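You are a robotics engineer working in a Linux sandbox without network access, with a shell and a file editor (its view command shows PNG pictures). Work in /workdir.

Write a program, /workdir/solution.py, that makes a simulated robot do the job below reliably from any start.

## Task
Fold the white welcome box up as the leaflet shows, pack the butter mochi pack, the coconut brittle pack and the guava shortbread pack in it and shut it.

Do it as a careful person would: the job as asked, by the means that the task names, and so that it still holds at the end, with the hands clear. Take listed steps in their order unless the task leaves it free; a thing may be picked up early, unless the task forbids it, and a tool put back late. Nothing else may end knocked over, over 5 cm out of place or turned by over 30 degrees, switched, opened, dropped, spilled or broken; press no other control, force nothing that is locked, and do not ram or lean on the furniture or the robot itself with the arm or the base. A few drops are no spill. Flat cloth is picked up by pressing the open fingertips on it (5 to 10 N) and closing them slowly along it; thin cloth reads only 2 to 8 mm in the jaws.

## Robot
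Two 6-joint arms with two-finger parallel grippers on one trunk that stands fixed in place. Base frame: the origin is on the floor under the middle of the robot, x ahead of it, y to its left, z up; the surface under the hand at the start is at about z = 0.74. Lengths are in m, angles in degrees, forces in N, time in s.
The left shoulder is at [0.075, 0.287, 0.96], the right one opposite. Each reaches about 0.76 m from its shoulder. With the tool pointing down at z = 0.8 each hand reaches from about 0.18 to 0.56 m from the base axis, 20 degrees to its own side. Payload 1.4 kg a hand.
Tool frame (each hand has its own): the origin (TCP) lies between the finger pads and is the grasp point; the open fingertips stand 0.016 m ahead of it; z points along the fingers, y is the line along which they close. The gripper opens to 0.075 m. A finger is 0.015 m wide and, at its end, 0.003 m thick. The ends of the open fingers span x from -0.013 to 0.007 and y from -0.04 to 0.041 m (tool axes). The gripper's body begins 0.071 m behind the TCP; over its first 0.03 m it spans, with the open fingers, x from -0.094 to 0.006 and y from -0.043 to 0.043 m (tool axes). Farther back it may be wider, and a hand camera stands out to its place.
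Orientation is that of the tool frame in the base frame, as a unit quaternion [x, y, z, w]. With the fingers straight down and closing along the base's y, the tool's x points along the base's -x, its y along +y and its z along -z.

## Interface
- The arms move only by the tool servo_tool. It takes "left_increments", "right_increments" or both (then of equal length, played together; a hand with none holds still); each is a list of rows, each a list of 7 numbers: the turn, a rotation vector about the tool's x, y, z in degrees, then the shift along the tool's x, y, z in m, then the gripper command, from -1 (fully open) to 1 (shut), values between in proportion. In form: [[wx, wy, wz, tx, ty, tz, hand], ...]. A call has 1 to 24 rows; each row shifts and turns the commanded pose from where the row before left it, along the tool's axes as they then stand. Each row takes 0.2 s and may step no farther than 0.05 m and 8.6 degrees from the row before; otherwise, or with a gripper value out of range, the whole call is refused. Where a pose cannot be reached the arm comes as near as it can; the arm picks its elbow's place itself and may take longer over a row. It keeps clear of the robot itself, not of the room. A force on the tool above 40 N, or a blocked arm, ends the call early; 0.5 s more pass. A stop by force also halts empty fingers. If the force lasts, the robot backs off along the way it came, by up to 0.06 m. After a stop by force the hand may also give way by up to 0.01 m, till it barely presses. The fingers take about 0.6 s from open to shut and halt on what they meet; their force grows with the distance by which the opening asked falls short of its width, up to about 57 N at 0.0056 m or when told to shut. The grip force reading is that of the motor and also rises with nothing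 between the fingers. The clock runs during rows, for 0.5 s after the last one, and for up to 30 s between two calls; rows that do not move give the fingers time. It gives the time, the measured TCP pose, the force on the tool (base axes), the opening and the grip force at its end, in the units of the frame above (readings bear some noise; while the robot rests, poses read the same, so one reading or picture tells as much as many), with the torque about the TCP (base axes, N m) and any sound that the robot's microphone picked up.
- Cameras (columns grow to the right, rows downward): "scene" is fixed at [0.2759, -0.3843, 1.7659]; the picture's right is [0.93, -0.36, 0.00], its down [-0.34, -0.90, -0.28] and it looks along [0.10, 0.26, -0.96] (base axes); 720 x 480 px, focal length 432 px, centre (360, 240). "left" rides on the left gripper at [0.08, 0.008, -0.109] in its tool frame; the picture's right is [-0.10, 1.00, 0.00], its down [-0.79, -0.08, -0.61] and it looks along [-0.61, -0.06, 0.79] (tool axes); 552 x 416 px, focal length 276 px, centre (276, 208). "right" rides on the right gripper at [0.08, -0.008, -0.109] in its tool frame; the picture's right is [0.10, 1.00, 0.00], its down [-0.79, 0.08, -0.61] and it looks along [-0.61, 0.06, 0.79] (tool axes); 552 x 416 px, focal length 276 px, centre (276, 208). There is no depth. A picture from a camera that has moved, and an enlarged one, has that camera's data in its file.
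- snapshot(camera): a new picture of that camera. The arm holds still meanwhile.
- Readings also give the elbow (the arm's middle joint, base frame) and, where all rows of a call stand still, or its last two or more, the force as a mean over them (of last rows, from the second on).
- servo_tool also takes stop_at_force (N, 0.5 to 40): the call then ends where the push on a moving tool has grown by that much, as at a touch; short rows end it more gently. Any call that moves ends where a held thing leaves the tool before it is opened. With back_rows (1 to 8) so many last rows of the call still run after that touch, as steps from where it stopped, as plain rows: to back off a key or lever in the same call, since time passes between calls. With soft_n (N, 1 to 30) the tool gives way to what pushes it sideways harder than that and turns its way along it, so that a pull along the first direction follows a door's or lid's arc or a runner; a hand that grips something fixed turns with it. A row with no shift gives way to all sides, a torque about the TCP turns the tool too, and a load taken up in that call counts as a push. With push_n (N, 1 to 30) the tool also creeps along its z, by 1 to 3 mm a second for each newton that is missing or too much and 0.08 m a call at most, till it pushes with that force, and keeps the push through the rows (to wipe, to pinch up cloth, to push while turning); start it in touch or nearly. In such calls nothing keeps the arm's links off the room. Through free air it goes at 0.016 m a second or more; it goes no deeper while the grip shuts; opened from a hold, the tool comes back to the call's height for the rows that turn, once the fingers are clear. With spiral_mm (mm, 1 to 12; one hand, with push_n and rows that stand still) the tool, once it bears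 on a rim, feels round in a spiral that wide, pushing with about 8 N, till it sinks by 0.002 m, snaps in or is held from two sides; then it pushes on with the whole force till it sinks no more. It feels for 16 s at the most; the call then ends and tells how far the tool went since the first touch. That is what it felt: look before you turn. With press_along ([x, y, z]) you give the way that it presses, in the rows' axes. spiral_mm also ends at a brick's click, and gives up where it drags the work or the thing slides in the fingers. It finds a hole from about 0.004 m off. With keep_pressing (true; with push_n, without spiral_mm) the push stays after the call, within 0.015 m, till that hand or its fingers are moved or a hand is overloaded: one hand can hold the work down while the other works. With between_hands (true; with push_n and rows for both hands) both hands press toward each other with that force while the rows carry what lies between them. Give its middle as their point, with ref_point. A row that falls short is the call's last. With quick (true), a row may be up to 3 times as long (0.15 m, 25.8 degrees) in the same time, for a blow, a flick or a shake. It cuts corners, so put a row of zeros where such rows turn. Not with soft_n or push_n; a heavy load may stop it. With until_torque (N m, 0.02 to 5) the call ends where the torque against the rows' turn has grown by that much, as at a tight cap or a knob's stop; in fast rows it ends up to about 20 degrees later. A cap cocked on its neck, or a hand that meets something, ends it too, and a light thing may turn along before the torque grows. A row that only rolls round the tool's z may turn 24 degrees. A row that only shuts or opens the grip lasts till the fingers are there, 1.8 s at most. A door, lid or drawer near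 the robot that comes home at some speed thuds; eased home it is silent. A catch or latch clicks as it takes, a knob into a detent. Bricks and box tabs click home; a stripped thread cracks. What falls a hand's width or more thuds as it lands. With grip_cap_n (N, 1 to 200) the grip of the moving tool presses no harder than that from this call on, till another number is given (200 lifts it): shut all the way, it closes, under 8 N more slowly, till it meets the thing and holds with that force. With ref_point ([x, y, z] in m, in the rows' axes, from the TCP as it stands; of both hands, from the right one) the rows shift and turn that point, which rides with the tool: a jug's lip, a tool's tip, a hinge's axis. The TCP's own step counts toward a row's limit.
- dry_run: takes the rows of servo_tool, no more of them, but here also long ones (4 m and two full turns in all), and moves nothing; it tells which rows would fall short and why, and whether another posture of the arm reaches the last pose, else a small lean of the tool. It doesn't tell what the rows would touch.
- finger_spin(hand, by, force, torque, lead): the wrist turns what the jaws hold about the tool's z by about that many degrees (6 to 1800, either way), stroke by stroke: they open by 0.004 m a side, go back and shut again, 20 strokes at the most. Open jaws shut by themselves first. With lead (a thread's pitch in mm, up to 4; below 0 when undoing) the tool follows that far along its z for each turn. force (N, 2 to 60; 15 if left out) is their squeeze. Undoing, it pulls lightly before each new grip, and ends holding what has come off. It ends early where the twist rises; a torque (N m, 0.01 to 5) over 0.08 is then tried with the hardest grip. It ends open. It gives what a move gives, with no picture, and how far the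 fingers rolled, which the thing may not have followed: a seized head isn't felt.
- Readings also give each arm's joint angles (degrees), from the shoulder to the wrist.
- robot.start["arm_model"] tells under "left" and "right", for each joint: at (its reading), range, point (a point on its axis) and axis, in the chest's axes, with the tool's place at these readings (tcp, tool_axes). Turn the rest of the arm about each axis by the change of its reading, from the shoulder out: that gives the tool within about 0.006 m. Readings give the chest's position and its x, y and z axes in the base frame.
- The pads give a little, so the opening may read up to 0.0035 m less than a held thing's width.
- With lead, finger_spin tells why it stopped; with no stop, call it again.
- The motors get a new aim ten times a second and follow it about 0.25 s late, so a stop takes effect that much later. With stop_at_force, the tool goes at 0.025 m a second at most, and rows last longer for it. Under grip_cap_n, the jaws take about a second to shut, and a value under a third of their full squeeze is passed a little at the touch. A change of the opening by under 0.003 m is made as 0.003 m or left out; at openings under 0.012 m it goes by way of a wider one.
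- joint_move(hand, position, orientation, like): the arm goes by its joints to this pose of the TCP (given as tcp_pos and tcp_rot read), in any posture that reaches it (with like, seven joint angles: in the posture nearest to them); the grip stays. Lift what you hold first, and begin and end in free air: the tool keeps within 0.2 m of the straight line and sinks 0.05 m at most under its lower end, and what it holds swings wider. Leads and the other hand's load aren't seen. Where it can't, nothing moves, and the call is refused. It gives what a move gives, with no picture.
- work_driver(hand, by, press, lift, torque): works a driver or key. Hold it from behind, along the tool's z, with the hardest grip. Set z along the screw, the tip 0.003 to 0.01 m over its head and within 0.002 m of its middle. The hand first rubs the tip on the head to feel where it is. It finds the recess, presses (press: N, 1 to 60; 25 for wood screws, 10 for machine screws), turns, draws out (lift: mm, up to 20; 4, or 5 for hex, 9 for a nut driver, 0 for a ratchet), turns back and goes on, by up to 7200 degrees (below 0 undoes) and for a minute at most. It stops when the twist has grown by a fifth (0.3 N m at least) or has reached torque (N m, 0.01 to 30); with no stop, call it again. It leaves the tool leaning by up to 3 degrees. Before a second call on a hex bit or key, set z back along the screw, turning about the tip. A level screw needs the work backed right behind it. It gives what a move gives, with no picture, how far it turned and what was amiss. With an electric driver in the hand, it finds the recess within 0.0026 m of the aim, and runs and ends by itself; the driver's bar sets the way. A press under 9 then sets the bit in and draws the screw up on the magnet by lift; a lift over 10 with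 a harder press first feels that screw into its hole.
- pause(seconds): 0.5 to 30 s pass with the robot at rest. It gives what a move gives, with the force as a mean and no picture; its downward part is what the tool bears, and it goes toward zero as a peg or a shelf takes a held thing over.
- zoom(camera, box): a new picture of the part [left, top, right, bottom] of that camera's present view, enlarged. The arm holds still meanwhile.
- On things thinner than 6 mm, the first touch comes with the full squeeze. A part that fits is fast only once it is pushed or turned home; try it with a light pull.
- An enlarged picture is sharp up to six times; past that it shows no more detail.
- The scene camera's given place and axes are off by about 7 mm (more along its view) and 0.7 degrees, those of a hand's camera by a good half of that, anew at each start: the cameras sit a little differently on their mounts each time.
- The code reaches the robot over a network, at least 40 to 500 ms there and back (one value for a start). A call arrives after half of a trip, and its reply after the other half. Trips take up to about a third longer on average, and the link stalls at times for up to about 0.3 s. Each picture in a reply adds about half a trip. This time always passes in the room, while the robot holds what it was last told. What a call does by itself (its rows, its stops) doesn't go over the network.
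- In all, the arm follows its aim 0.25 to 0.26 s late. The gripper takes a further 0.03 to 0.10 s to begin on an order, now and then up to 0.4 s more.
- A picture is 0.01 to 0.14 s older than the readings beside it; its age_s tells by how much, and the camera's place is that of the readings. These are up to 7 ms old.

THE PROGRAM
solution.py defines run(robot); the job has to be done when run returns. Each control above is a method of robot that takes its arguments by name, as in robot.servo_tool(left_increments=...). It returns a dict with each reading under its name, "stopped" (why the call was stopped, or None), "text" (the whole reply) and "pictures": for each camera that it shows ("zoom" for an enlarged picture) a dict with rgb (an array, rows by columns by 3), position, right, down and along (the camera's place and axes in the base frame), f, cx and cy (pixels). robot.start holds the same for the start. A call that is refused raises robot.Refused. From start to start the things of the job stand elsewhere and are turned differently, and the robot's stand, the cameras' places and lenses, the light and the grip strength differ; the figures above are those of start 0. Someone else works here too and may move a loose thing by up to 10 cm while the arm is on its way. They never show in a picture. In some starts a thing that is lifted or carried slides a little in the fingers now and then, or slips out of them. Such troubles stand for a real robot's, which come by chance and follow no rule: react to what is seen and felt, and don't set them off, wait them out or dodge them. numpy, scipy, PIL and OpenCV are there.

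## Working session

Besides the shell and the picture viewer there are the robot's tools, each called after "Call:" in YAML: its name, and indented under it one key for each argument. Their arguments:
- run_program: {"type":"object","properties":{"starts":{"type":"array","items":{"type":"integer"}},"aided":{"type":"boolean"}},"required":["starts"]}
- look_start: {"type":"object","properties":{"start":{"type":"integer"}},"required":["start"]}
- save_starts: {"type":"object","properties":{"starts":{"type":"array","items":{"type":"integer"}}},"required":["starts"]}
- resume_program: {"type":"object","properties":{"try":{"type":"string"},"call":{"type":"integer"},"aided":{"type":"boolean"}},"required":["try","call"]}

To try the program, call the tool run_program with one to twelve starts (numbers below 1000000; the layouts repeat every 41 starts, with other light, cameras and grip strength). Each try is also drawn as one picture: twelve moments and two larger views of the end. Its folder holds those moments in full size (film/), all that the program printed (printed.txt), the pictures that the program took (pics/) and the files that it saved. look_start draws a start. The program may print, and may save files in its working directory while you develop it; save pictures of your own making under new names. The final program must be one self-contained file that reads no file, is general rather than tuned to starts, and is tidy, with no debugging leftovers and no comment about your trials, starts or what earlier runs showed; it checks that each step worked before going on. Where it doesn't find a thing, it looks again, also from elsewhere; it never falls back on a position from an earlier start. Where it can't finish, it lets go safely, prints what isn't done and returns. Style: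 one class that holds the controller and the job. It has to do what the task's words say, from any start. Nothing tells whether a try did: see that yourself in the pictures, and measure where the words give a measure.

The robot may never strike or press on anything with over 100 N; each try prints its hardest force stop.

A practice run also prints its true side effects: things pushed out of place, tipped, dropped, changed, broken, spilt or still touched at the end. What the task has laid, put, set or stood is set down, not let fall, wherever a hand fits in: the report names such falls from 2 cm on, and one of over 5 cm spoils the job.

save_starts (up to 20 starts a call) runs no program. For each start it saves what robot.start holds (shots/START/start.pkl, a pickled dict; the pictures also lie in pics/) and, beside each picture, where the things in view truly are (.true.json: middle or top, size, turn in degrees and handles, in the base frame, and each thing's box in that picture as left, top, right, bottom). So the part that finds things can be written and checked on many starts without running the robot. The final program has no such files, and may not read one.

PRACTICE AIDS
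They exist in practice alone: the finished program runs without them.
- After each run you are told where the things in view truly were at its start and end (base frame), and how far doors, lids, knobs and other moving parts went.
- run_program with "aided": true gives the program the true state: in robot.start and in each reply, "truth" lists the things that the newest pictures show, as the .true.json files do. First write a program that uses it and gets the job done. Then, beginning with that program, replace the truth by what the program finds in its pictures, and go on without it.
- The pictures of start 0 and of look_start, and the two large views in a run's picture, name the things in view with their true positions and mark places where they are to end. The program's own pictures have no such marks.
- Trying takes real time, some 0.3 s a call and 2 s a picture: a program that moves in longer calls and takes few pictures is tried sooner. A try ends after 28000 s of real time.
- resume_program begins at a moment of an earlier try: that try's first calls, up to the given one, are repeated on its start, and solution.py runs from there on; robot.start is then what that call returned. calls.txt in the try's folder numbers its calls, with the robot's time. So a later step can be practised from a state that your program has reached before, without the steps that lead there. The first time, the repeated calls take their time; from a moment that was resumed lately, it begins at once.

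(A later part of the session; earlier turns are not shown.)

Call:
run_program:
  starts: [5,6,2,0]
  aided: true

```text
start 5: the program ran to its end; ended at 772 s after 587 calls; force stops 1, the hardest at 42 N; side effects: wb box inner is still touched; picture: runs/083_start5/film.png
truly, at the start (base frame, m): white welcome box middle [0.519, -0.19, 0.741], turned 170.0 degrees; butter mochi pack middle [0.431, 0.134, 0.751], turned 91.0 degrees; white welcome box inside top [0.519, -0.191, 0.743], turned 170.0 degrees; coconut brittle pack middle [0.577, 0.183, 0.749], turned -99.0 degrees; guava shortbread pack middle [0.583, 0.083, 0.75], turned -98.0 degrees; white welcome box right side middle [0.41, -0.171, 0.741], turned to 0.0 degrees (shut 90.0, open 0.0); white welcome box right front ear middle [0.43, -0.056, 0.741], turned to -0.0 degrees (shut 90.0, open 0.0); white welcome box inner wall middle [0.547, -0.022, 0.741], turned to 0.0 degrees (shut 90.0, open 0.0); white welcome box right back ear middle [0.391, -0.285, 0.741], turned to 0.0 degrees (shut 90.0, open 0.0); white welcome box wall top middle [0.543, -0.049, 0.741], turned to -0.0 degrees (shut 90.0, open 0.0); white welcome box front wall middle [0.538, -0.076, 0.741], turned to -0.0 degrees (shut 90.0, open 0.0); white welcome box back wall middle [0.5, -0.304, 0.741], turned to -0.0 degrees (shut 90.0, open 0.0); white welcome box right lid wing middle [0.382, -0.399, 0.741], turned to 0.0 degrees (shut 90.0, open 0.0); white welcome box left front ear middle [0.648, -0.092, 0.741], turned to -0.0 degrees (shut 90.0, open 0.0)
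truly, at the end (base frame, m): white welcome box middle [0.39, -0.206, 0.742], turned 176.0 degrees; butter mochi pack middle [0.431, 0.134, 0.751], turned 91.0 degrees; white welcome box inside top [0.39, -0.207, 0.743], turned 176.0 degrees; coconut brittle pack middle [0.577, 0.183, 0.749], turned -99.0 degrees; guava shortbread pack middle [0.583, 0.083, 0.75], turned -98.0 degrees; white welcome box inner wall middle [0.397, -0.09, 0.813], turned to 1.4 degrees (shut 90.0, open 0.0); white welcome box wall top middle [0.397, -0.089, 0.786], turned to 31.7 degrees (shut 90.0, open 0.0); white welcome box front wall middle [0.397, -0.102, 0.762], turned to 58.6 degrees (shut 90.0, open 0.0); white welcome box left front ear middle [0.463, -0.122, 0.774], turned to 90.2 degrees (shut 90.0, open 0.0); white welcome box right front ear middle [0.328, -0.111, 0.774], turned to 85.1 degrees (shut 90.0, open 0.0); white welcome box left side middle [0.485, -0.212, 0.764], turned to 69.4 degrees (shut 90.0, open 0.0); white welcome box right side middle [0.295, -0.2, 0.764], turned to 69.6 degrees (shut 90.0, open 0.0); white welcome box right back ear middle [0.315, -0.291, 0.773], turned to 85.6 degrees (shut 90.0, open 0.0); white welcome box left back ear middle [0.454, -0.304, 0.773], turned to 77.7 degrees (shut 90.0, open 0.0); white welcome box back wall middle [0.383, -0.321, 0.741], turned to -0.0 degrees (shut 90.0, open 0.0); white welcome box lid middle [0.376, -0.432, 0.741], turned to 0.0 degrees (shut 90.0, open 0.0)
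truly, parts that move: white welcome box right side turns from 90 (shut) to 0 (open) degrees: 0 at the start, 0 to 141 on the way, 69.6 at the end; white welcome box right front ear turns from 90 (shut) to 0 (open) degrees: -0 at the start, -13.5 to 159.2 on the way, 85.1 at the end; white welcome box inner wall turns from 90 (shut) to 0 (open) degrees: 0 at the start, 0 to 11.6 on the way, 1.4 at the end; white welcome box right back ear turns from 90 (shut) to 0 (open) degrees: 0 at the start, -13.4 to 158.2 on the way, 85.6 at the end; white welcome box wall top turns from 90 (shut) to 0 (open) degrees: -0 at the start, -0 to 60.9 on the way, 31.7 at the end; white welcome box front wall turns from 90 (shut) to 0 (open) degrees: -0 at the start, -0 to 102.8 on the way, 58.6 at the end; white welcome box back wall turns from 90 (shut) to 0 (open) degrees: -0 at the start, -0 to 7.4 on the way, -0 at the end; white welcome box right lid wing turns from 90 (shut) to 0 (open) degrees: 0 at the start, 0 to 0 on the way, 0 at the end
find_blank@4 calibrate@41 fold_sides@376 fold_ears@508 reach_under@544 roll_front@563 FAIL the right hand found nothing under it
 [587] t772 [0.39, -0.206] 176.0  fw=59 lbe=78 lfe=90 ls=69 rbe=86 rfe=85 rs=70 wt=32

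start 6: the program ran to its end; ended at 836 s after 645 calls; force stops 0; side effects: none; picture: runs/083_start6/film.png
truly, at the start (base frame, m): white welcome box middle [0.404, -0.141, 0.741], turned 162.0 degrees; butter mochi pack middle [0.291, 0.138, 0.751], turned -169.0 degrees; white welcome box inside top [0.403, -0.143, 0.743], turned 162.0 degrees; coconut brittle pack middle [0.516, 0.181, 0.749], turned 11.0 degrees; guava shortbread pack middle [0.406, 0.194, 0.75], turned 109.0 degrees; white welcome box right side middle [0.298, -0.108, 0.741], turned to 0.0 degrees (shut 90.0, open 0.0); white welcome box right back ear middle [0.263, -0.217, 0.741], turned to 0.0 degrees (shut 90.0, open 0.0); white welcome box right front ear middle [0.334, 0.004, 0.741], turned to -0.0 degrees (shut 90.0, open 0.0); white welcome box back wall middle [0.368, -0.252, 0.741], turned to -0.0 degrees (shut 90.0, open 0.0); white welcome box front wall middle [0.439, -0.031, 0.741], turned to -0.0 degrees (shut 90.0, open 0.0); white welcome box inner wall middle [0.455, 0.021, 0.741], turned to 0.0 degrees (shut 90.0, open 0.0); white welcome box wall top middle [0.447, -0.005, 0.741], turned to -0.0 degrees (shut 90.0, open 0.0); white welcome box left side middle [0.509, -0.175, 0.741], turned to 0.0 degrees (shut 90.0, open 0.0); white welcome box right lid wing middle [0.238, -0.329, 0.741], turned to 0.0 degrees (shut 90.0, open 0.0); white welcome box left back ear middle [0.474, -0.285, 0.741], turned to 0.0 degrees (shut 90.0, open 0.0); white welcome box lid middle [0.335, -0.357, 0.741], turned to 0.0 degrees (shut 90.0, open 0.0)
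truly, at the end (base frame, m): white welcome box middle [0.331, -0.063, 0.742], turned 132.0 degrees; butter mochi pack middle [0.291, 0.138, 0.751], turned -169.0 degrees; white welcome box inside top [0.33, -0.064, 0.743], turned 132.0 degrees; coconut brittle pack middle [0.527, 0.19, 0.749], turned 25.0 degrees; guava shortbread pack middle [0.406, 0.194, 0.75], turned 109.0 degrees; white welcome box front wall middle [0.417, 0.014, 0.743], turned to 3.3 degrees (shut 90.0, open 0.0); white welcome box right front ear middle [0.358, 0.043, 0.769], turned to 85.3 degrees (shut 90.0, open 0.0); white welcome box left front ear middle [0.441, -0.049, 0.771], turned to 83.6 degrees (shut 90.0, open 0.0); white welcome box wall top middle [0.438, 0.032, 0.744], turned to -0.1 degrees (shut 90.0, open 0.0); white welcome box inner wall middle [0.458, 0.05, 0.746], turned to 0.7 degrees (shut 90.0, open 0.0); white welcome box right side middle [0.271, 0.004, 0.765], turned to 82.5 degrees (shut 90.0, open 0.0); white welcome box left side middle [0.392, -0.131, 0.765], turned to 77.7 degrees (shut 90.0, open 0.0); white welcome box right back ear middle [0.221, -0.077, 0.769], turned to 83.6 degrees (shut 90.0, open 0.0); white welcome box left back ear middle [0.302, -0.18, 0.77], turned to 64.2 degrees (shut 90.0, open 0.0); white welcome box back wall middle [0.245, -0.14, 0.742], turned to 0.0 degrees (shut 90.0, open 0.0); white welcome box leaflet middle [0.704, 0.076, 0.873], turned -90.0 degrees
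truly, parts that move: white welcome box right side turns from 90 (shut) to 0 (open) degrees: 0 at the start, 0 to 139.1 on the way, 82.5 at the end; white welcome box right back ear turns from 90 (shut) to 0 (open) degrees: 0 at the start, -9.5 to 155.8 on the way, 83.6 at the end; white welcome box right front ear turns from 90 (shut) to 0 (open) degrees: -0 at the start, -9.5 to 158.2 on the way, 85.3 at the end; white welcome box back wall turns from 90 (shut) to 0 (open) degrees: -0 at the start, -0.2 to 6.7 on the way, 0 at the end; white welcome box front wall turns from 90 (shut) to 0 (open) degrees: -0 at the start, -0.6 to 21.5 on the way, 3.3 at the end; white welcome box inner wall turns from 90 (shut) to 0 (open) degrees: 0 at the start, 0 to 7 on the way, 0.7 at the end; white welcome box wall top turns from 90 (shut) to 0 (open) degrees: -0 at the start, -0.1 to 8.2 on the way, -0.1 at the end; white welcome box left side turns from 90 (shut) to 0 (open) degrees: 0 at the start, 0 to 143.6 on the way, 77.7 at the end
find_blank@4 calibrate@40 fold_sides@366 fold_ears@549 reach_under@595 roll_front@616 FAIL the right hand found nothing under it
 [645] t836 [0.331, -0.063] 132.0  fw=3 lbe=64 lfe=84 ls=78 rbe=84 rfe=85 rs=82

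start 2: the program ran to its end; ended at 903 s after 545 calls; force stops 1, the hardest at 43 N; side effects: none; picture: runs/083_start2/film.png
truly, at the start (base frame, m): white welcome box middle [0.478, -0.1, 0.741], turned 169.0 degrees; butter mochi pack middle [0.445, 0.218, 0.751], turned -91.0 degrees; white welcome box inside top [0.478, -0.102, 0.743], turned 169.0 degrees; coconut brittle pack middle [0.611, 0.229, 0.749], turned -109.0 degrees; guava shortbread pack middle [0.529, 0.146, 0.75], turned -87.0 degrees; white welcome box right side middle [0.369, -0.078, 0.741], turned to 0.0 degrees (shut 90.0, open 0.0); white welcome box right back ear middle [0.347, -0.191, 0.741], turned to 0.0 degrees (shut 90.0, open 0.0); white welcome box right front ear middle [0.392, 0.037, 0.741], turned to -0.0 degrees (shut 90.0, open 0.0); white welcome box back wall middle [0.455, -0.213, 0.741], turned to -0.0 degrees (shut 90.0, open 0.0); white welcome box front wall middle [0.501, 0.014, 0.741], turned to -0.0 degrees (shut 90.0, open 0.0); white welcome box right lid wing middle [0.334, -0.305, 0.741], turned to 0.0 degrees (shut 90.0, open 0.0); white welcome box wall top middle [0.506, 0.041, 0.741], turned to -0.0 degrees (shut 90.0, open 0.0); white welcome box inner wall middle [0.511, 0.067, 0.741], turned to 0.0 degrees (shut 90.0, open 0.0); white welcome box lid middle [0.434, -0.322, 0.741], turned to 0.0 degrees (shut 90.0, open 0.0); white welcome box left side middle [0.587, -0.121, 0.741], turned to 0.0 degrees (shut 90.0, open 0.0); white welcome box left back ear middle [0.564, -0.234, 0.741], turned to 0.0 degrees (shut 90.0, open 0.0)
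truly, at the end (base frame, m): white welcome box middle [0.417, -0.115, 0.742], turned 180.0 degrees; butter mochi pack middle [0.445, 0.218, 0.751], turned -91.0 degrees; white welcome box inside top [0.417, -0.117, 0.743], turned 180.0 degrees; coconut brittle pack middle [0.611, 0.229, 0.749], turned -109.0 degrees; guava shortbread pack middle [0.529, 0.146, 0.75], turned -87.0 degrees; white welcome box inner wall middle [0.417, 0.002, 0.81], turned to 1.4 degrees (shut 90.0, open 0.0); white welcome box wall top middle [0.417, 0.005, 0.783], turned to 41.7 degrees (shut 90.0, open 0.0); white welcome box front wall middle [0.417, -0.009, 0.761], turned to 53.2 degrees (shut 90.0, open 0.0); white welcome box right front ear middle [0.356, -0.026, 0.77], turned to 88.5 degrees (shut 90.0, open 0.0); white welcome box left front ear middle [0.478, -0.025, 0.769], turned to 86.6 degrees (shut 90.0, open 0.0); white welcome box right side middle [0.327, -0.115, 0.765], turned to 81.6 degrees (shut 90.0, open 0.0); white welcome box left side middle [0.506, -0.115, 0.765], turned to 82.5 degrees (shut 90.0, open 0.0); white welcome box right back ear middle [0.353, -0.204, 0.769], turned to 87.7 degrees (shut 90.0, open 0.0); white welcome box left back ear middle [0.479, -0.203, 0.769], turned to 90.9 degrees (shut 90.0, open 0.0); white welcome box back wall middle [0.416, -0.231, 0.742], turned to 0.0 degrees (shut 90.0, open 0.0); white welcome box lid middle [0.416, -0.341, 0.742], turned to -0.0 degrees (shut 90.0, open 0.0)
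truly, parts that move: white welcome box right side turns from 90 (shut) to 0 (open) degrees: 0 at the start, 0 to 137.1 on the way, 81.6 at the end; white welcome box right back ear turns from 90 (shut) to 0 (open) degrees: 0 at the start, -5.3 to 158.2 on the way, 87.7 at the end; white welcome box right front ear turns from 90 (shut) to 0 (open) degrees: -0 at the start, -5.3 to 159.2 on the way, 88.5 at the end; white welcome box back wall turns from 90 (shut) to 0 (open) degrees: -0 at the start, -0.1 to 6.3 on the way, 0 at the end; white welcome box front wall turns from 90 (shut) to 0 (open) degrees: -0 at the start, -0 to 95.1 on the way, 53.2 at the end; white welcome box right lid wing turns from 90 (shut) to 0 (open) degrees: 0 at the start, 0 to 0 on the way, 0 at the end; white welcome box wall top turns from 90 (shut) to 0 (open) degrees: -0 at the start, -0 to 73.3 on the way, 41.7 at the end; white welcome box inner wall turns from 90 (shut) to 0 (open) degrees: 0 at the start, 0 to 14.4 on the way, 1.4 at the end
find_blank@4 calibrate@41 fold_sides@333 fold_ears@466 reach_under@502 roll_front@521 FAIL the right hand found nothing under it
 [545] t903 [0.417, -0.115] 180.0  fw=53 lbe=91 lfe=87 ls=82 rbe=88 rfe=88 rs=82 wt=42

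start 0: the program ran to its end; ended at 1806 s after 1229 calls; force stops 2, the hardest at 40 N; side effects: wb box is still touched; wb box inner is still touched; picture: runs/083_start0/film.png
truly, at the start (base frame, m): white welcome box middle [0.503, -0.211, 0.741], turned 170.0 degrees; butter mochi pack middle [0.438, 0.161, 0.751], turned 90.0 degrees; white welcome box inside top [0.503, -0.213, 0.743], turned 170.0 degrees; coconut brittle pack middle [0.566, 0.03, 0.749], turned -109.0 degrees; guava shortbread pack middle [0.418, 0.014, 0.75], turned 0.0 degrees; white welcome box right side middle [0.394, -0.192, 0.741], turned to 0.0 degrees (shut 90.0, open 0.0); white welcome box right back ear middle [0.374, -0.306, 0.741], turned to 0.0 degrees (shut 90.0, open 0.0); white welcome box right front ear middle [0.414, -0.076, 0.741], turned to -0.0 degrees (shut 90.0, open 0.0); white welcome box back wall middle [0.483, -0.325, 0.741], turned to -0.0 degrees (shut 90.0, open 0.0); white welcome box right lid wing middle [0.364, -0.42, 0.741], turned to 0.0 degrees (shut 90.0, open 0.0); white welcome box front wall middle [0.523, -0.097, 0.741], turned to -0.0 degrees (shut 90.0, open 0.0); white welcome box wall top middle [0.527, -0.07, 0.741], turned to -0.0 degrees (shut 90.0, open 0.0); white welcome box inner wall middle [0.532, -0.043, 0.741], turned to 0.0 degrees (shut 90.0, open 0.0); white welcome box lid middle [0.464, -0.434, 0.741], turned to 0.0 degrees (shut 90.0, open 0.0); white welcome box left side middle [0.612, -0.23, 0.741], turned to 0.0 degrees (shut 90.0, open 0.0); white welcome box left back ear middle [0.592, -0.343, 0.741], turned to 0.0 degrees (shut 90.0, open 0.0)
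truly, at the end (base frame, m): white welcome box middle [0.414, -0.151, 0.741], turned -176.0 degrees; butter mochi pack middle [0.438, 0.161, 0.751], turned 90.0 degrees; white welcome box inside top [0.415, -0.153, 0.743], turned -176.0 degrees; coconut brittle pack middle [0.566, 0.03, 0.749], turned -109.0 degrees; guava shortbread pack middle [0.374, 0.032, 0.75], turned -46.0 degrees; white welcome box left front ear middle [0.471, -0.063, 0.771], turned to 98.1 degrees (shut 90.0, open 0.0); white welcome box left side middle [0.506, -0.144, 0.765], turned to 78.1 degrees (shut 90.0, open 0.0); white welcome box front wall middle [0.406, -0.043, 0.759], turned to 45.7 degrees (shut 90.0, open 0.0); white welcome box inner wall middle [0.407, -0.051, 0.794], turned to 1.9 degrees (shut 90.0, open 0.0); white welcome box wall top middle [0.405, -0.029, 0.778], turned to 95.3 degrees (shut 90.0, open 0.0); white welcome box right front ear middle [0.348, -0.073, 0.769], turned to 99.4 degrees (shut 90.0, open 0.0); white welcome box right lid wing middle [0.349, -0.368, 0.812], turned to 90.1 degrees (shut 90.0, open 0.0); white welcome box right side middle [0.325, -0.158, 0.766], turned to 83.2 degrees (shut 90.0, open 0.0); white welcome box left back ear middle [0.486, -0.234, 0.77], turned to 89.6 degrees (shut 90.0, open 0.0); white welcome box back wall middle [0.423, -0.265, 0.751], turned to 23.6 degrees (shut 90.0, open 0.0); white welcome box right back ear middle [0.359, -0.245, 0.768], turned to 88.2 degrees (shut 90.0, open 0.0)
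truly, parts that move: white welcome box right side turns from 90 (shut) to 0 (open) degrees: 0 at the start, 0 to 141.8 on the way, 83.2 at the end; white welcome box right back ear turns from 90 (shut) to 0 (open) degrees: 0 at the start, -14.3 to 161.8 on the way, 88.2 at the end; white welcome box right front ear turns from 90 (shut) to 0 (open) degrees: -0 at the start, -14 to 171.4 on the way, 99.4 at the end; white welcome box back wall turns from 90 (shut) to 0 (open) degrees: -0 at the start, -0.2 to 23.6 on the way, 23.6 at the end; white welcome box right lid wing turns from 90 (shut) to 0 (open) degrees: 0 at the start, 0 to 172 on the way, 90.1 at the end; white welcome box front wall turns from 90 (shut) to 0 (open) degrees: -0 at the start, -0 to 117.6 on the way, 45.7 at the end; white welcome box wall top turns from 90 (shut) to 0 (open) degrees: -0 at the start, -0 to 146 on the way, 95.3 at the end; white welcome box inner wall turns from 90 (shut) to 0 (open) degrees: 0 at the start, -10.9 to 11.1 on the way, 1.9 at the end
find_blank@4 calibrate@40 fold_sides@326 fold_ears@462 reach_under@499 roll_front@518 seat@538 fold_flap@773 fold_wings@1195 raise_lid@1229
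 [1229] t1806 [0.414, -0.151] -176.0  bw=24 fw=46 iw=2 lbe=90 lfe=98 llw=100 ls=78 lf=71 rbe=88 rfe=99 rlw=90 rs=83 wt=95
```

```bash
cd /workdir/runs; for s in 2 0; do echo "#### $s"; awk '/== fold_ears/{f=1} f' 083_start$s/log.txt | awk '/== seat/{exit} {print}' | cut -c1-1500; done; ls 083_start2 | head -5; ls 083_start2/pics | tail -8
```

```text
#### 2
== fold_ears [466] t779 [0.422, -0.103] 180.0  lbe=91 lfe=87 ls=78 rbe=88 rfe=88 rs=78
   pitch 0;   Ll 0.81 (2,-2,-0.2);   pitch 0;   Lr 0.82 (4,-1,-0.1);1/1/0/0/ [479] t804 [0.418, -0.108] -180.0 tilt 12 bw=6 lbe=91 lfe=86 ls=78 rbe=88 rfe=88 rs=89
0,-0,-0,89,78,88,86 d2 F2<-5,-5,0>; 0,-0,-0,89,78,88,86 d3 F2;   Lr 0.40 (13,18,-2.5) fw=4+12;1/1/1/1/0:82/w0/F20<1,-3,0> 
== reach_under [502] t839 [0.419, -0.111] 180.0  fw=16 iw=6 lbe=91 lfe=86 ls=78 rbe=88 rfe=88 rs=82 wt=7
   pitch 0; 26,10,8,82,78,88,86 d4 F-4; 39,9,8,82,78,88,86 d2 F-2; 54,8,7,82,78,88,86 d2 F-4; 69,7,6,82,78,88,86 d4 F0; 84,7,6,82,78,88,88 d2 F2; 93,12,9,81,78,113,106 d2 F3; 95,36,12,80,78,128,116 d3 F5; 95,54,12,80,77,129,117 d6 F7; 95,57,12,79,78,128,118 d14 F11; 94,61,12,80,80,119,119 d21 F18; 94,64,13,81,81,120,120 d26 F27; 94,65,14,82,82,121,121 d32 F35;  >>515 stopped in row 1 (left hand): the force on the tool passed its limit at 43 N 
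93,69,10,83,82,121,121 d49 F14<-2,-2,0>; 0:93,73,4,82,82,120,120/w7/F14<0,-2,0> 1:93,73,4,82,82,120,120/w7/F16 
== roll_front [521] t867 [0.417, -0.115] 180.0  fw=58 lbe=91 lfe=87 ls=82 rbe=88 rfe=88 rs=82 wt=42
  Lr 0.50 (1,63,-1.2) fw=53+36 wt=42+48 iw=1+84;1/1/2/1/FAIL the right hand found nothing under it
#### 0
== fold_ears [462] t703 [0.437, -0.216] -176.0  lbe=91 lfe=89 ls=69 rbe=88 rfe=84 rs=78
   pitch 0;   Ll 0.84 (-7,-7,-1.5);   pitch 0;   Lr 0.86 (-5,-8,-1.9);0/1/1/0/ [475] t724 [0.438, -0.219] -174.0 tilt 12 bw=7 lbe=90 lfe=88 ls=69 rbe=88 rfe=84 rs=89
0,0,-0,89,69,84,88 d2 F3<1,-3,2>; 0,0,-0,89,69,84,88 d1 F4;   Lr 0.41 (0,6,-4.1) rs=83-5 fw=8+7;1/1/2/0/0:83/w0/F30<11,-7,1> 
== reach_under [499] t756 [0.449, -0.226] -173.0  fw=17 iw=5 lbe=90 lfe=88 ls=69 rbe=88 rfe=84 rs=83 wt=6
   pitch 24; 19,8,7,83,69,84,88 d12 F-4; 27,12,11,83,69,84,88 d6 F-2; 50,9,8,83,69,84,88 d8 F0; 64,8,7,83,69,85,88 d7 F1; 77,7,6,82,69,87,88 d3 F1; 91,6,5,82,69,91,92 d1 F2; 98,10,6,78,68,142,113 d5 F5; 106,20,8,69,67,154,148 d7 F9; 108,22,8,65,65,152,152 d17 F10; 111,40,6,62,61,153,153 d23 F13; 115,74,4,57,56,160,159 d29 F17; 118,103,6,53,52,171,171 d35 F9; 117,104,6,52,52,171,171 d39 F13; 0:98,146,-11,64,60,169,168/w15/F24 1:98,146,-11,64,60,169,168/w15/F26 
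== roll_front [518] t783 [0.449, -0.226] -174.0  fw=66 lbe=90 lfe=102 ls=63 rbe=88 rfe=100 rs=67 wt=84
 >>519 left : row 4 (row 4: the arm can't take that pose from this posture; short by 0.004 m and 0.0 degree
  Lr 0.35 (-6,9,-1.5) rs=72+11 rfe=100-17 lfe=100-12 fw=66+24 wt=84+5 iw=1+83;1/1/1/1/14:66,104,1,86,85,114,121/w0/F19 22:66,104,2,86,85,115,121/w0/F26   Lr 0.66 (-11,-8,-2.3) rs=84-11 ls=79-10;
calls.txt
film
film.png
log.txt
look0044.pkl
524_right.json
524_right.png
525_scene.json
525_scene.png
564_right.json
564_right.png
565_scene.json
565_scene.png
```

View /workdir/runs/083_start2/film.png

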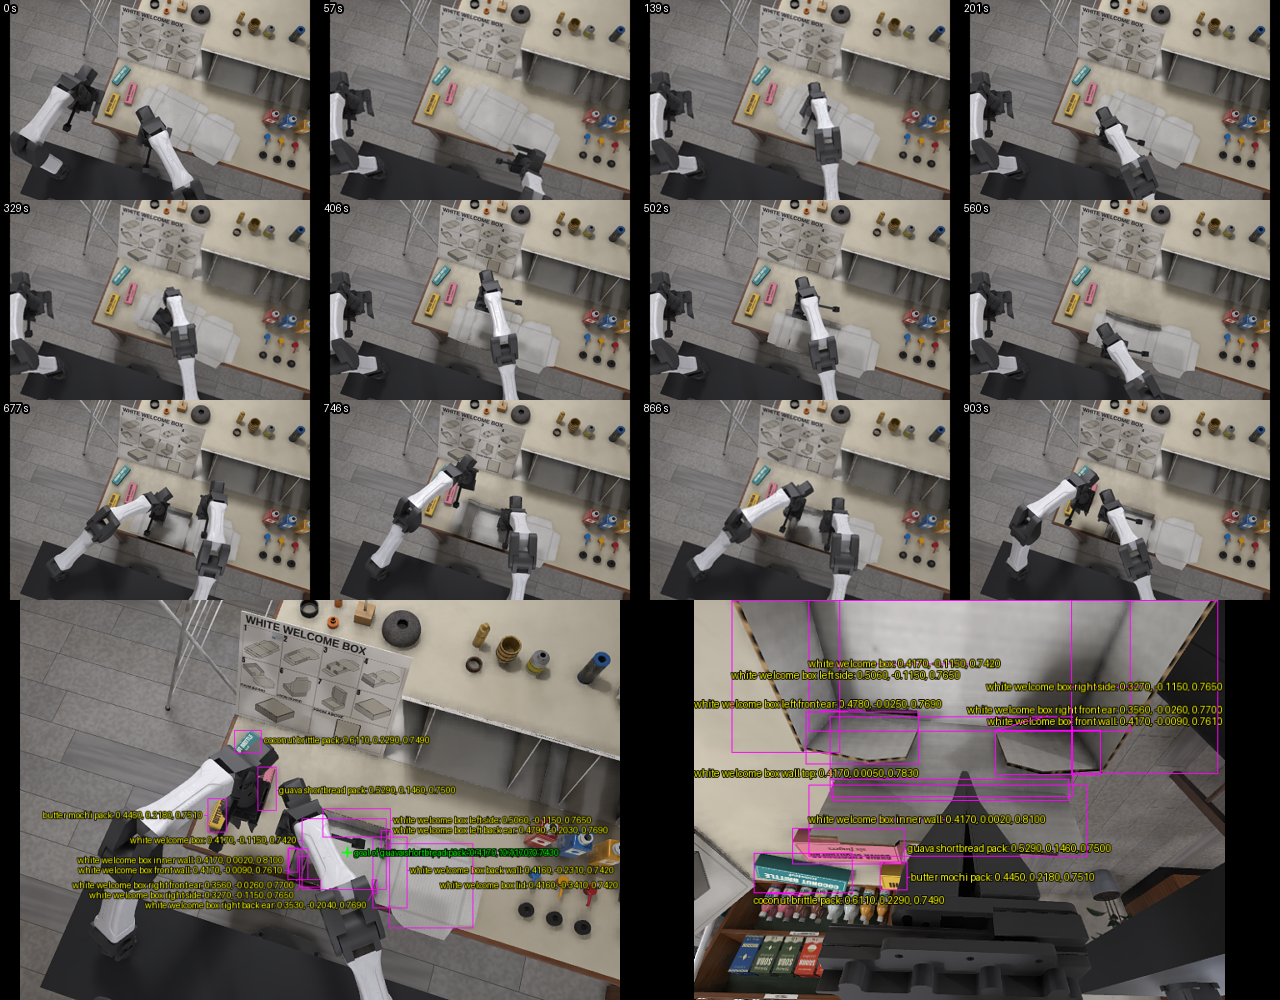

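```bash
cd /workdir/runs; grep -l "click" */printed.txt; for r in $(grep -l "click" */printed.txt | tail -3); do echo "## $r"; grep -n -B6 -A3 "click" $r | cut -c1-1300 | head -24; done
```

```text
056_start5/printed.txt
058_start5/printed.txt
## 056_start5/printed.txt
12-down w 8.8 g 51.1 [ 2.  -4.6 13.2] [89.8, 72.4, 107.8, 89.8, 90.0]
13-down w 8.8 g 51.0 [ 2. -4. 15.] [89.8, 72.4, 107.8, 89.8, 90.0]
14-down w 8.8 g 51.1 [-4.9  3.7 17.5] [89.8, 72.5, 107.8, 89.8, 90.0]
15-down w 8.8 g 50.9 [-6.   1.6 20.8] [89.8, 72.5, 107.7, 89.8, 90.0]
16-8 w 9.799999999999999 g 9.4 [-5.2  5.6 15.7] [89.7, 76.8, 103.5, 89.8, 90.0]
17-open w 29.7 g 0.0 [ 7.7 -7.1 -1. ] [89.6, 77.0, 101.9, 89.7, 90.0]
18:== click_home [436] t572 [0.433, -0.196] -178.0  fw=90 iw=102 lbe=88 lfe=90 ls=90 rbe=84 rfe=90 rs=90 wt=77
## 058_start5/printed.txt
1-   resync right [  4.3  -4.2 -15.6]
2: >>451 heard: click, click
3-z 0.7921192615737388
4-12 [-3.7 -2.4  8.8] [ 0.43  -0.111  0.807] 89.5 80.6 98.5
5-20 [-2.8 -2.2 13.1] [ 0.43  -0.112  0.805] 90.5 85.7 93.4
```

```bash
cd /workdir/runs; for s in 5 6; do echo "#### $s"; awk '/== fold_ears/{f=1} f' 083_start$s/log.txt | awk '/== seat/{exit} {print}' | cut -c1-900; done
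```

```text
#### 5
== fold_ears [508] t676 [0.409, -0.187] 179.0  lbe=78 lfe=90 ls=72 rbe=86 rfe=85 rs=80
   pitch 0;   Ll 0.82 (-2,1,0.3) lbe=78+8;   pitch 0;   Lr 0.86 (-5,-2,0.4);2/1/2/1/ [521] t693 [0.397, -0.196] 179.0 tilt 12 bw=7 lbe=78 lfe=90 ls=72 rbe=86 rfe=85 rs=92
0,-0,-0,92,72,85,90 d1 F0<-17,-7,-1>; 0,-0,-0,92,72,85,90 d1 F3;   Lr 0.63 (-2,8,-0.3) fw=7+10;1/1/1/2/0:84/w0/F36<-6,-11,-3> 
== reach_under [544] t719 [0.391, -0.206] 176.0  fw=14 iw=4 lbe=78 lfe=90 ls=72 rbe=86 rfe=85 rs=84 wt=5
   pitch 8; 18,11,10,84,72,85,90 d9 F-2; 34,12,11,84,72,85,90 d1 F-0; 53,9,8,84,72,85,90 d6 F0; 65,8,6,84,72,85,90 d4 F1; 79,7,6,83,72,88,90 d3 F1; 92,10,7,83,72,110,97 d2 F4; 98,27,12,78,71,142,120 d3 F5; 99,48,11,76,70,146,126 d7 F8; 100,50,11,75,71,142,129 d16 F11; 100,54,11,74,73,139,133 d23 F19; 100,56,10,73,74,138,134 d27 F27; 100,57,10,73,74,137,136 d32 F36;  >>557 stopped in row 1 (left hand): the force on the tool passed its limit at 42 N 
100,58,9,74,73,138,139 d51 F15; 0:101,46,4,70,70,135,134/w9/F4 1:103,57,5,71,70,141,143/w9/F18 
== roll_front [563] t744 [0.391, -0.206] 176.0  fw=66 lbe=78 lfe=90 ls=69 rbe=86 rfe=85 rs=70 wt=32
  Lr 0.49 (-32,73,0.2) rs=70+10 fw=59+30 wt=32+57 iw=1+83;2/2/2/2/FAIL the right hand found nothing under it
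#### 6
== fold_ears [549] t724 [0.388, -0.043] 134.0  lbe=64 lfe=84 ls=78 rbe=84 rfe=86 rs=77
   pitch 40;  >>550 hardest press of base, trunk or arm so far: 41 N
  Ll 0.78 (3,7,1.0);   pitch 40;  >>553 hardest press of base, trunk or arm so far: 41 N
  Lr 0.85 (1,5,0.8); >>556 hardest press of base, trunk or arm so far: 41 N
 >>557 hardest press of base, trunk or arm so far: 41 N
5/ >>558 hardest press of base, trunk or arm so far: 41 N
5/ >>559 hardest press of base, trunk or arm so far: 41 N
7/ >>560 hardest press of base, trunk or arm so far: 41 N
9/ >>561 hardest press of base, trunk or arm so far: 41 N
 >>562 hardest press of base, trunk or arm so far: 41 N
 [562] t743 [0.374, -0.036] 134.0 tilt 12 bw=6 lbe=64 lfe=84 ls=78 rbe=84 rfe=86 rs=92
 >>563 left : row 4 (row 4: joint 4 at its end ; short by 0.024 m and 8.0 degrees)
 >>563 hardest press of base, trunk or arm so far: 41 N
 >>564 left : row 3 (row 3: joint 4 at its end ; short by 0.01 m and 4.0 degrees)
 >>564 hardest press of base, trunk or arm so far: 41 N
 >>565 left : row 3 (row 3: joint 4 at its end ; short by 0.007 m and 3.0 degrees)
 >>565 hardest press of base, trunk or arm so far: 41 N
 >>566 left : row 2 (row 2: joint 4 at its end ; short by 0.01 m and 3.0 degrees)
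 >>566 hardest press of base, trunk or arm so far: 41 N
0,-0,0,92,78,86,84 d48 F-0<-18,5,-1>;  >>567 left : row 4 (row 4: joint 4 at its end ; short by 0.006 m and 1.0 degrees)
 >>567 hardest press of base, trunk or arm so far: 41 N
-1,-0,0,92,78,86,84 d21 F-0<-3,-2,0>;  >>568 hardest press of base, trunk or arm so far: 41 N
 >>569 hardest press of base, trunk or arm so far: 41 N
 >>570 hardest press of base, trunk or arm so far: 41 N
 >>571 hardest press of base, trunk or arm so far: 41 N
  Lr 0.67 (3,2,0.3) fw=4+11; >>574 hardest press of base, trunk or arm so far: 41 N
  Lr 0.87 (1,4,0.6); >>577 hardest press of base, trunk or arm so far: 41 N
 >>578 hardest press of base, trunk or arm so far: 41 N
6/ >>579 hardest press of base, trunk or arm so far: 41 N
6/ >>580 hardest press of base, trunk or arm so far: 41 N
7/ >>581 hardest press of base, trunk or arm so far: 41 N
8/ >>582 hardest press of base, trunk or arm so far: 41 N
 >>583 hardest press of base, trunk or arm so far: 41 N
 >>584 hardest press of base, trunk or arm so far: 41 N
 >>585 hardest press of base, trunk or arm so far: 41 N
 >>586 hardest press of base, trunk or arm so far: 41 N
 >>587 hardest press of base, trunk or arm so far: 41 N
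 >>588 hardest press of base, trunk or arm so far: 41 N
 >>589 hardest press of base, trunk or arm so far: 41 N
 >>590 hardest press of base, trunk or arm so far: 41 N
 >>591 hardest press of base, trunk or arm so far: 41 N
 >>592 hardest press of base, trunk or arm so far: 41 N
 >>593 hardest press of base, trunk or arm so far: 41 N
 >>594 hardest press of base, trunk or arm so far: 41 N
0:82/w0/F2<-37,-23,-2>  >>595 hardest press of base, trunk or arm so far: 41 N

== reach_under [595] t778 [0.333, -0.062] 132.0  fw=5 lbe=64 lfe=84 ls=78 rbe=84 rfe=85 rs=82
   pitch 32;  >>596 hardest press of base, trunk or arm so far: 41 N
5,1,1,82,78,85,84 d3 F-3;  >>597 hardest press of base, trunk or arm so far: 41 N
5,1,1,82,78,85,84 d1 F-2;  >>598 hardest press of base, trunk or arm so far: 41 N
5,1,1,82,78,85,84 d1 F-1;  >>599 hardest press of base, trunk or arm so far: 41 N
5,1,1,82,78,85,84 d1 F-2;  >>600 hardest press of base, trunk or arm so far: 41 N
5,1,1,82,78,85,84 d0 F-3;  >>601 hardest press of base, trunk or arm so far: 41 N
5,1,1,82,78,85,84 d2 F0;  >>602 hardest press of base, trunk or arm so far: 41 N
5,1,1,82,78,85,84 d1 F-1;  >>603 hardest press of base, trunk or arm so far: 41 N
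5,1,1,82,78,85,84 d1 F-1;  >>604 hardest press of base, trunk or arm so far: 41 N
5,1,1,82,78,85,84 d4 F-1;  >>605 hardest press of base, trunk or arm so far: 41 N
5,1,1,82,78,85,84 d3 F-2;  >>606 hardest press of base, trunk or arm so far: 41 N
5,1,1,82,78,85,84 d5 F-1<-2,-1,0>;  >>607 hardest press of base, trunk or arm so far: 41 N
4,1,1,82,78,85,84 d5 F-2;  >>608 hardest press of base, trunk or arm so far: 41 N
1,1,1,82,78,85,84 d4 F2;  >>609 hardest press of base, trunk or arm so far: 41 N
 >>610 hardest press of base, trunk or arm so far: 41 N
0:1,1,1,82,78,85,84/w8/F2  >>611 hardest press of base, trunk or arm so far: 41 N
 >>612 hardest press of base, trunk or arm so far: 41 N
 >>613 hardest press of base, trunk or arm so far: 41 N
1:-0,1,1,82,78,85,84/w8/F18  >>614 hardest press of base, trunk or arm so far: 41 N
 >>615 hardest press of base, trunk or arm so far: 41 N
 >>616 hardest press of base, trunk or arm so far: 41 N

== roll_front [616] t804 [0.332, -0.062] 132.0  fw=3 lbe=64 lfe=84 ls=78 rbe=84 rfe=85 rs=82
 >>617 hardest press of base, trunk or arm so far: 41 N
 >>618 hardest press of base, trunk or arm so far: 41 N
 >>619 hardest press of base, trunk or arm so far: 41 N
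 >>620 right : row 17 (row 17: the arm would meet the other arm; short by 0.012 m and 6.0 degrees)
 >>620 hardest press of base, trunk or arm so far: 41 N
 >>621 right : row 2 (row 2: the arm would meet the other arm; short by 0.019 m and 7.0 degrees)
 >>621 hardest press of base, trunk or arm so far: 41 N
 >>622 right : row 2 (row 2: the arm would meet the other arm; short by 0.019 m and 7.0 degrees)
 >>622 hardest press of base, trunk or arm so far: 41 N
  Lr 0.46 (5,5,0.5) fw=3+84 wt=-0+90 iw=1+84; >>625 hardest press of base, trunk or arm so far: 41 N
  Lr 0.86 (3,4,0.6); >>628 hardest press of base, trunk or arm so far: 41 N
 >>629 hardest press of base, trunk or arm so far: 41 N
0/ >>630 hardest press of base, trunk or arm so far: 41 N
1/ >>631 hardest press of base, trunk or arm so far: 41 N
0/ >>632 hardest press of base, trunk or arm so far: 41 N
1/ >>633 hardest press of base, trunk or arm so far: 41 N
 >>634 hardest press of base, trunk or arm so far: 41 N
 >>635 hardest press of base, trunk or arm so far: 41 N
 >>636 hardest press of base, trunk or arm so far: 41 N
 >>637 hardest press of base, trunk or arm so far: 41 N
 >>638 hardest press of base, trunk or arm so far: 41 N
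 >>639 hardest press of base, trunk or arm so far: 41 N
 >>640 hardest press of base, trunk or arm so far: 41 N
 >>641 hardest press of base, trunk or arm so far: 41 N
 >>642 hardest press of base, trunk or arm so far: 41 N
 >>643 hardest press of base, trunk or arm so far: 41 N
 >>644 hardest press of base, trunk or arm so far: 41 N
 >>645 hardest press of base, trunk or arm so far: 41 N
FAIL the right hand found nothing under it
```

```bash
cd /workdir/runs; cut -c1-1200 056_start5/printed.txt | head -8; echo; awk '/== calibrate/{f=1} f' 083_start6/log.txt | awk '/== fold_ears/{print;exit} {print}' | grep -v "hardest press" | cut -c1-700 | head -40
```

```text
   pitch 12
== roll_front [420] t549 [0.434, -0.198] -177.0  fw=89 iw=58 lbe=88 lfe=90 ls=90 rbe=84 rfe=90 rs=90 wt=96
 >>421 stopped in row 6 (left hand): the held thing left the tool
12 w 12.3 g 0.1 [-1.6  2.   1.3] [89.8, 69.7, 108.5, 89.8, 90.0]
9 w 10.5 g 9.2 [-2.3  2.3  0.6] [89.8, 69.6, 108.6, 89.8, 90.0]
6 w 9.5 g 22.0 [ 2.1 -2.8  0.3] [89.9, 70.4, 109.7, 89.8, 90.0]
3 w 9.1 g 35.0 [-2.9  3.5  1. ] [89.9, 71.7, 108.5, 89.8, 90.0]
0 w 8.8 g 50.9 [ 3.4 -4.6  1.8] [89.9, 72.1, 108.2, 89.8, 90.0]

== calibrate [40] t106 [0.404, -0.141] 162.0  
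  Lr 0.88 (3,5,1.0);0/0/0/1/   right side (0, -1) ease 4.6 up 3.0; -3:0/w60/F17<0,0,0> -3:0/w60/F20 -3:0/w60/F23 -3:0/w51/F25<-3,1,1> -3:0/w50/F26 -3:0/w50/F26  >>60 stopped in row 8 (right hand): the held thing left the tool
99:13/w37/F2   Lr 0.84 (4,5,-0.2) rs=12+0;
  Lr 0.89 (3,4,0.1);1/1/1/1/   right side (0, -1) ease 4.5 up 1.1; 0:12/w74/F30<7,-2,-1> 0:12/w74/F29 0:12/w74/F30 0:12/w67/F29 0:13/w67/F30 99:51/w50/F20<7,-2,-1>   Lr 0.84 (3,4,-0.1) rs=27-1;
  Lr 0.89 (3,4,0.1);2/2/1/1/   right side (0, -1) ease 4.5 up 1.1; 0:27/w74/F29<3,0,0> 0:27/w74/F29 0:27/w74/F29 0:27/w66/F28 0:29/w64/F30 0:30/w64/F28 99:91/w42/F23   Lr 0.84 (4,4,-0.4) rs=51+1;
  Lr 0.86 (4,3,-0.0);2/1/1/2/   right side (0, -1) ease 4.5 up 0.9; 0:51/w74/F29 0:51/w74/F29 0:51/w74/F30 13:63/w64/F29 21:74/w60/F27 30:85/w56/F25 32:99/w46/F25 32:113/w34/F23 32:131/w24/F20<3,0,-1> 32:136/w15/F23<9,-4,-1> 32:138/w12/F22 99:139/w12/F23   Lr 0.81 (4,4,0.2) rs=82-0;
  Lr 0.86 (4,3,0.4);1/1/1/1/  Lr 0.87 (4,5,0.8);  Lr 0.86 (4,3,0.5);2/1/1/0/  Lr 0.87 (4,5,0.3);  Lr 0.87 (4,4,0.2);2/1/1/2/  Lr 0.87 (4,6,0.8);  Lr 0.85 (3,3,0.7);2/1/2/0/   left side (0, -1) ease 4.2 up -0.7; -3:0/w60/F23<-12,8,22> -3:0/w60/F25 -3:0/w60/F24 -3:0/w52/F25 -3:1/w51/F24 99:16/w37/F19<-3,0,0>   Lr 0.77 (2,3,0.7) ls=15-7;
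  Lr 0.82 (3,3,0.4);0/1/1/0/   left side (0, 1) ease 4.2 up 0.8; 0:15/w75/F21<5,3,0> 0:15/w75/F23 0:15/w75/F22 0:15/w67/F24 0:16/w64/F25 0:16/w64/F26 99:61/w43/F20<-10,-2,0>   Lr 0.72 (3,2,0.7) ls=33-1;
  Lr 0.81 (3,3,0.9);1/2/1/1/   left side (0, 1) ease 4.2 up 0.8; 0:33/w75/F22 0:33/w75/F22 0:33/w75/F23 0:33/w67/F23<2,0,0> 0:38/w58/F25 0:50/w51/F23 0:61/w43/F25 0:72/w34/F25 0:83/w25/F25 99:125/w21/F23   Lr 0.78 (2,2,0.6) ls=71-1;
  Lr 0.84 (2,4,1.0);1/1/0/1/   left side (0, 1) ease 4.3 up 1.0; 0:71/w75/F21<11,2,1> 0:71/w75/F24 0:71/w75/F24 11:71/w74/F26 18:71/w74/F29 24:77/w69/F27 31:92/w59/F25 37:103/w53/F23 43:117/w43/F22 44:132/w31/F24 44:142/w23/F21 99:144/w22/F21   Lr 0.81 (2,3,0.8) ls=85-1 lfe=-7+7 lbe=-7+7;
  Lr 0.86 (3,5,0.7);1/1/1/1/  Lr 0.86 (4,5,0.3);  Lr 0.86 (4,3,0.1);1/1/1/1/  Lr 0.87 (4,4,0.6);  Lr 0.86 (4,3,0.4);1/1/1/1/  Lr 0.87 (3,5,0.9);
== fold_sides [366] t512 [0.445, -0.14] -179.0  lbe=-7 lfe=-7 ls=85 rs=82
  Ll 0.87 (3,2,0.6);1/2/1/0/0:82/w0/F19<22,-3,-1>   Lr 0.89 (5,2,0.5);0/2/1/1/10 d3 F2; 35 d2 F1; 62 d1 F1; 80 d2 F1; 101 d2 F2; 129 d2 F2; 154 d2 F-2; 156 d1 F-3; 156 d1 F-1;   Lr 0.87 (4,2,0.7) rs=77+5 rbe=84+4;
  Lr 0.89 (1,3,1.0); >>414 the right forearm leant on something, up to 12 N
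 >>415 the right forearm leant on something, up to 22 N
 >>415 stopped in row 2 (right hand): the arm was blocked
41/ >>416 the right forearm leant on something, up to 24 N
39/ >>417 the right forearm leant on something, up to 35 N
44/ >>418 the right forearm leant on something, up to 41 N
 >>418 stopped in row 2 (right hand): the arm was blocked (forearm on something outside)
79/ >>419 the right forearm leant on something, up to 27 N
 >>419 stopped in row 10 (right hand): the arm was blocked (forearm on something outside)
-7 d98 F4<0,-2,0>;  >>420 the right forearm leant on something, up to 17 N
  Lr 0.26 (78,1,14.7) lbe=2+62;
  Lr 0.59 (-7,10,3.5) ls=76+8 lbe=6-4;
  Lr 0.84 (3,4,0.8) lbe=65+1;
 >>476 left : row 15 (row 15: the arm can't take that pose from this posture; short by 0.003 m and 6.0 degr
 >>477 left : row 8 (row 8: the arm can't take that pose from this posture; short by 0.001 m and 6.0 degree
 >>478 left : row 8 (row 8: the arm can't take that pose from this posture; short by 0.002 m and 6.0 degree
  Ll 0.83 (-1,4,0.2) rfe=86+0;
  Ll 0.80 (4,2,1.2) lfe=84-0;

== fold_ears [549] t724 [0.388, -0.043] 134.0  lbe=64 lfe=84 ls=78 rbe=84 rfe=86 rs=77
```

```bash
cd /workdir/runs/083_start6; ls film; grep -n "^41[0-9]\|^ *41[0-9]" calls.txt | cut -c1-200 | head; ls pics | awk -F_ '$1>425 && $1<460' | grep png; cat /workdir/dev/mont.py
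```

```text
00_0s.png
01_91s.png
02_166s.png
03_258s.png
04_387s.png
05_468s.png
06_565s.png
07_636s.png
08_698s.png
09_734s.png
10_802s.png
11_836s.png
410:410 564.6 s snapshot
411:411 567.5 s servo_tool
412:412 567.6 s snapshot
413:413 567.8 s snapshot
414:414 569.6 s servo_tool
415:415 570.6 s servo_tool
416:416 572.6 s servo_tool
417:417 573.6 s servo_tool
418:418 574.9 s servo_tool
419:419 577.5 s servo_tool
440_right.png
441_scene.png
443_right.png
444_scene.png
import sys, cv2, numpy as np
out=sys.argv[1]; cols=int(sys.argv[2]); fs=sys.argv[3:]
ims=[cv2.imread(f) for f in fs]
W=min(720,1500//cols); H=W*2//3
o=[]
for f,i in zip(fs,ims):
    s=min(W/i.shape[1],H/i.shape[0]); i=cv2.resize(i,None,fx=s,fy=s,interpolation=cv2.INTER_AREA)
    c=np.zeros((H,W,3),np.uint8); c[:i.shape[0],:i.shape[1]]=i[:H,:W]; cv2.putText(c,f.split('/')[-1][:-4],(4,16),0,0.5,(0,255,255),1); o.append(c)
while len(o)%cols: o.append(np.zeros_like(o[0]))
cv2.imwrite(out,np.vstack([np.hstack(o[i:i+cols]) for i in range(0,len(o),cols)]))
```

View /workdir/runs/083_start6/film.png

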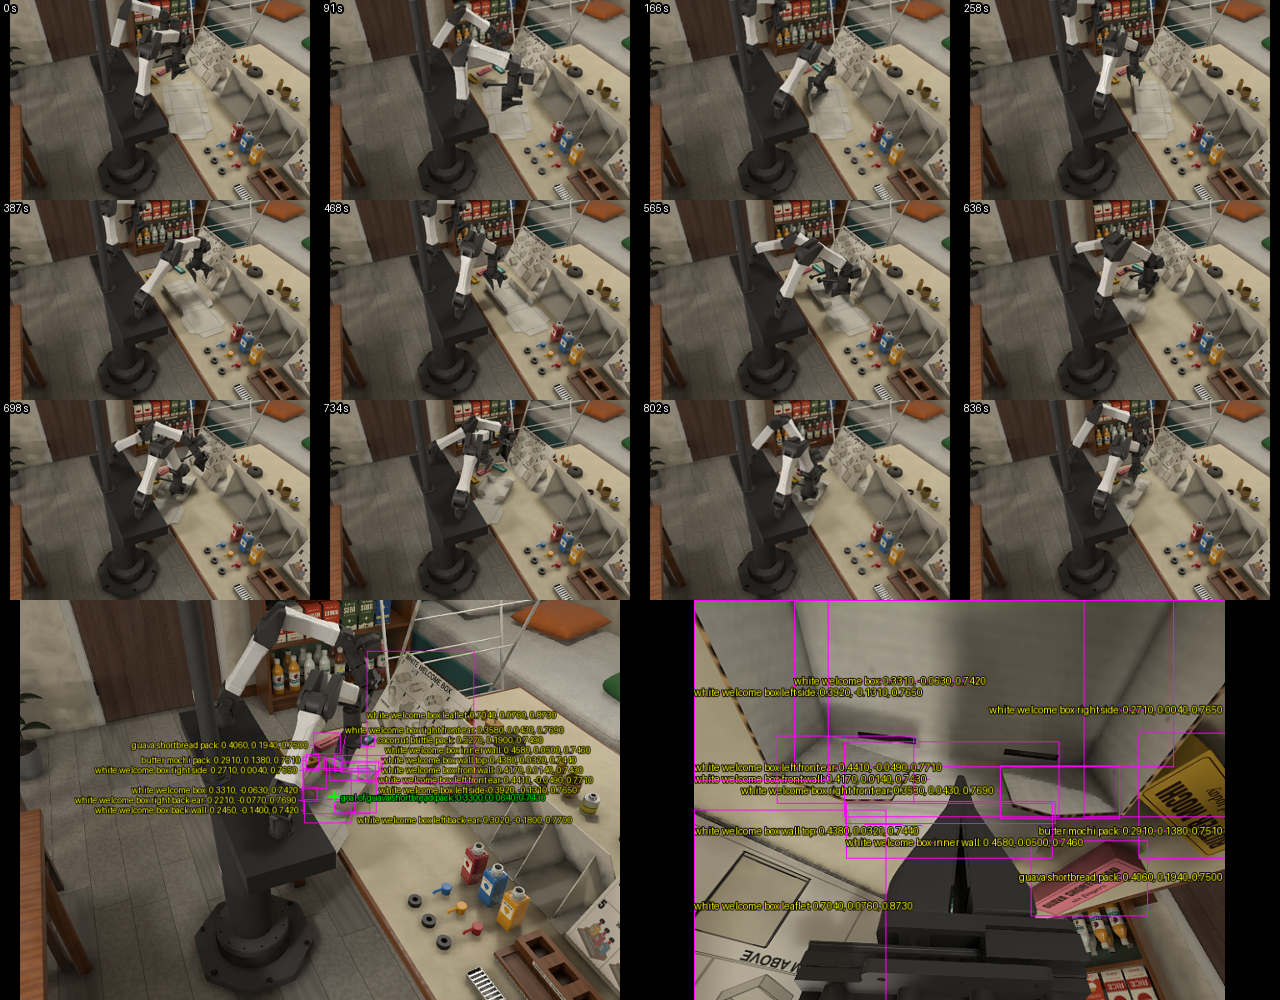

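```bash
cd /workdir/runs/083_start6; python - <<'E'
import cv2,glob,numpy as np
fs=['film/06_565s.png','pics/440_right.png','pics/441_scene.png','pics/444_scene.png']
print(sorted(glob.glob('pics/4[2-6]*.png')))
ims=[cv2.imread(f) for f in fs]; print([i.shape for i in ims])
def c(i):
    h,w=i.shape[:2]
    if w!=552: i=i[int(h*.05):int(h*.75),int(w*.25):int(w*.85)]
    return cv2.resize(i,(640,480),interpolation=cv2.INTER_CUBIC)
cv2.imwrite('/workdir/pics/t.png',np.vstack([np.hstack([c(ims[0]),c(ims[1])]),np.hstack([c(ims[2]),c(ims[3])])]))
E
```

```text
['pics/421_right.png', 'pics/422_scene.png', 'pics/440_right.png', 'pics/441_scene.png', 'pics/443_right.png', 'pics/444_scene.png', 'pics/462_right.png', 'pics/463_scene.png', 'pics/465_right.png', 'pics/466_scene.png']
[(400, 640, 3), (416, 552, 3), (480, 720, 3), (480, 720, 3)]
```

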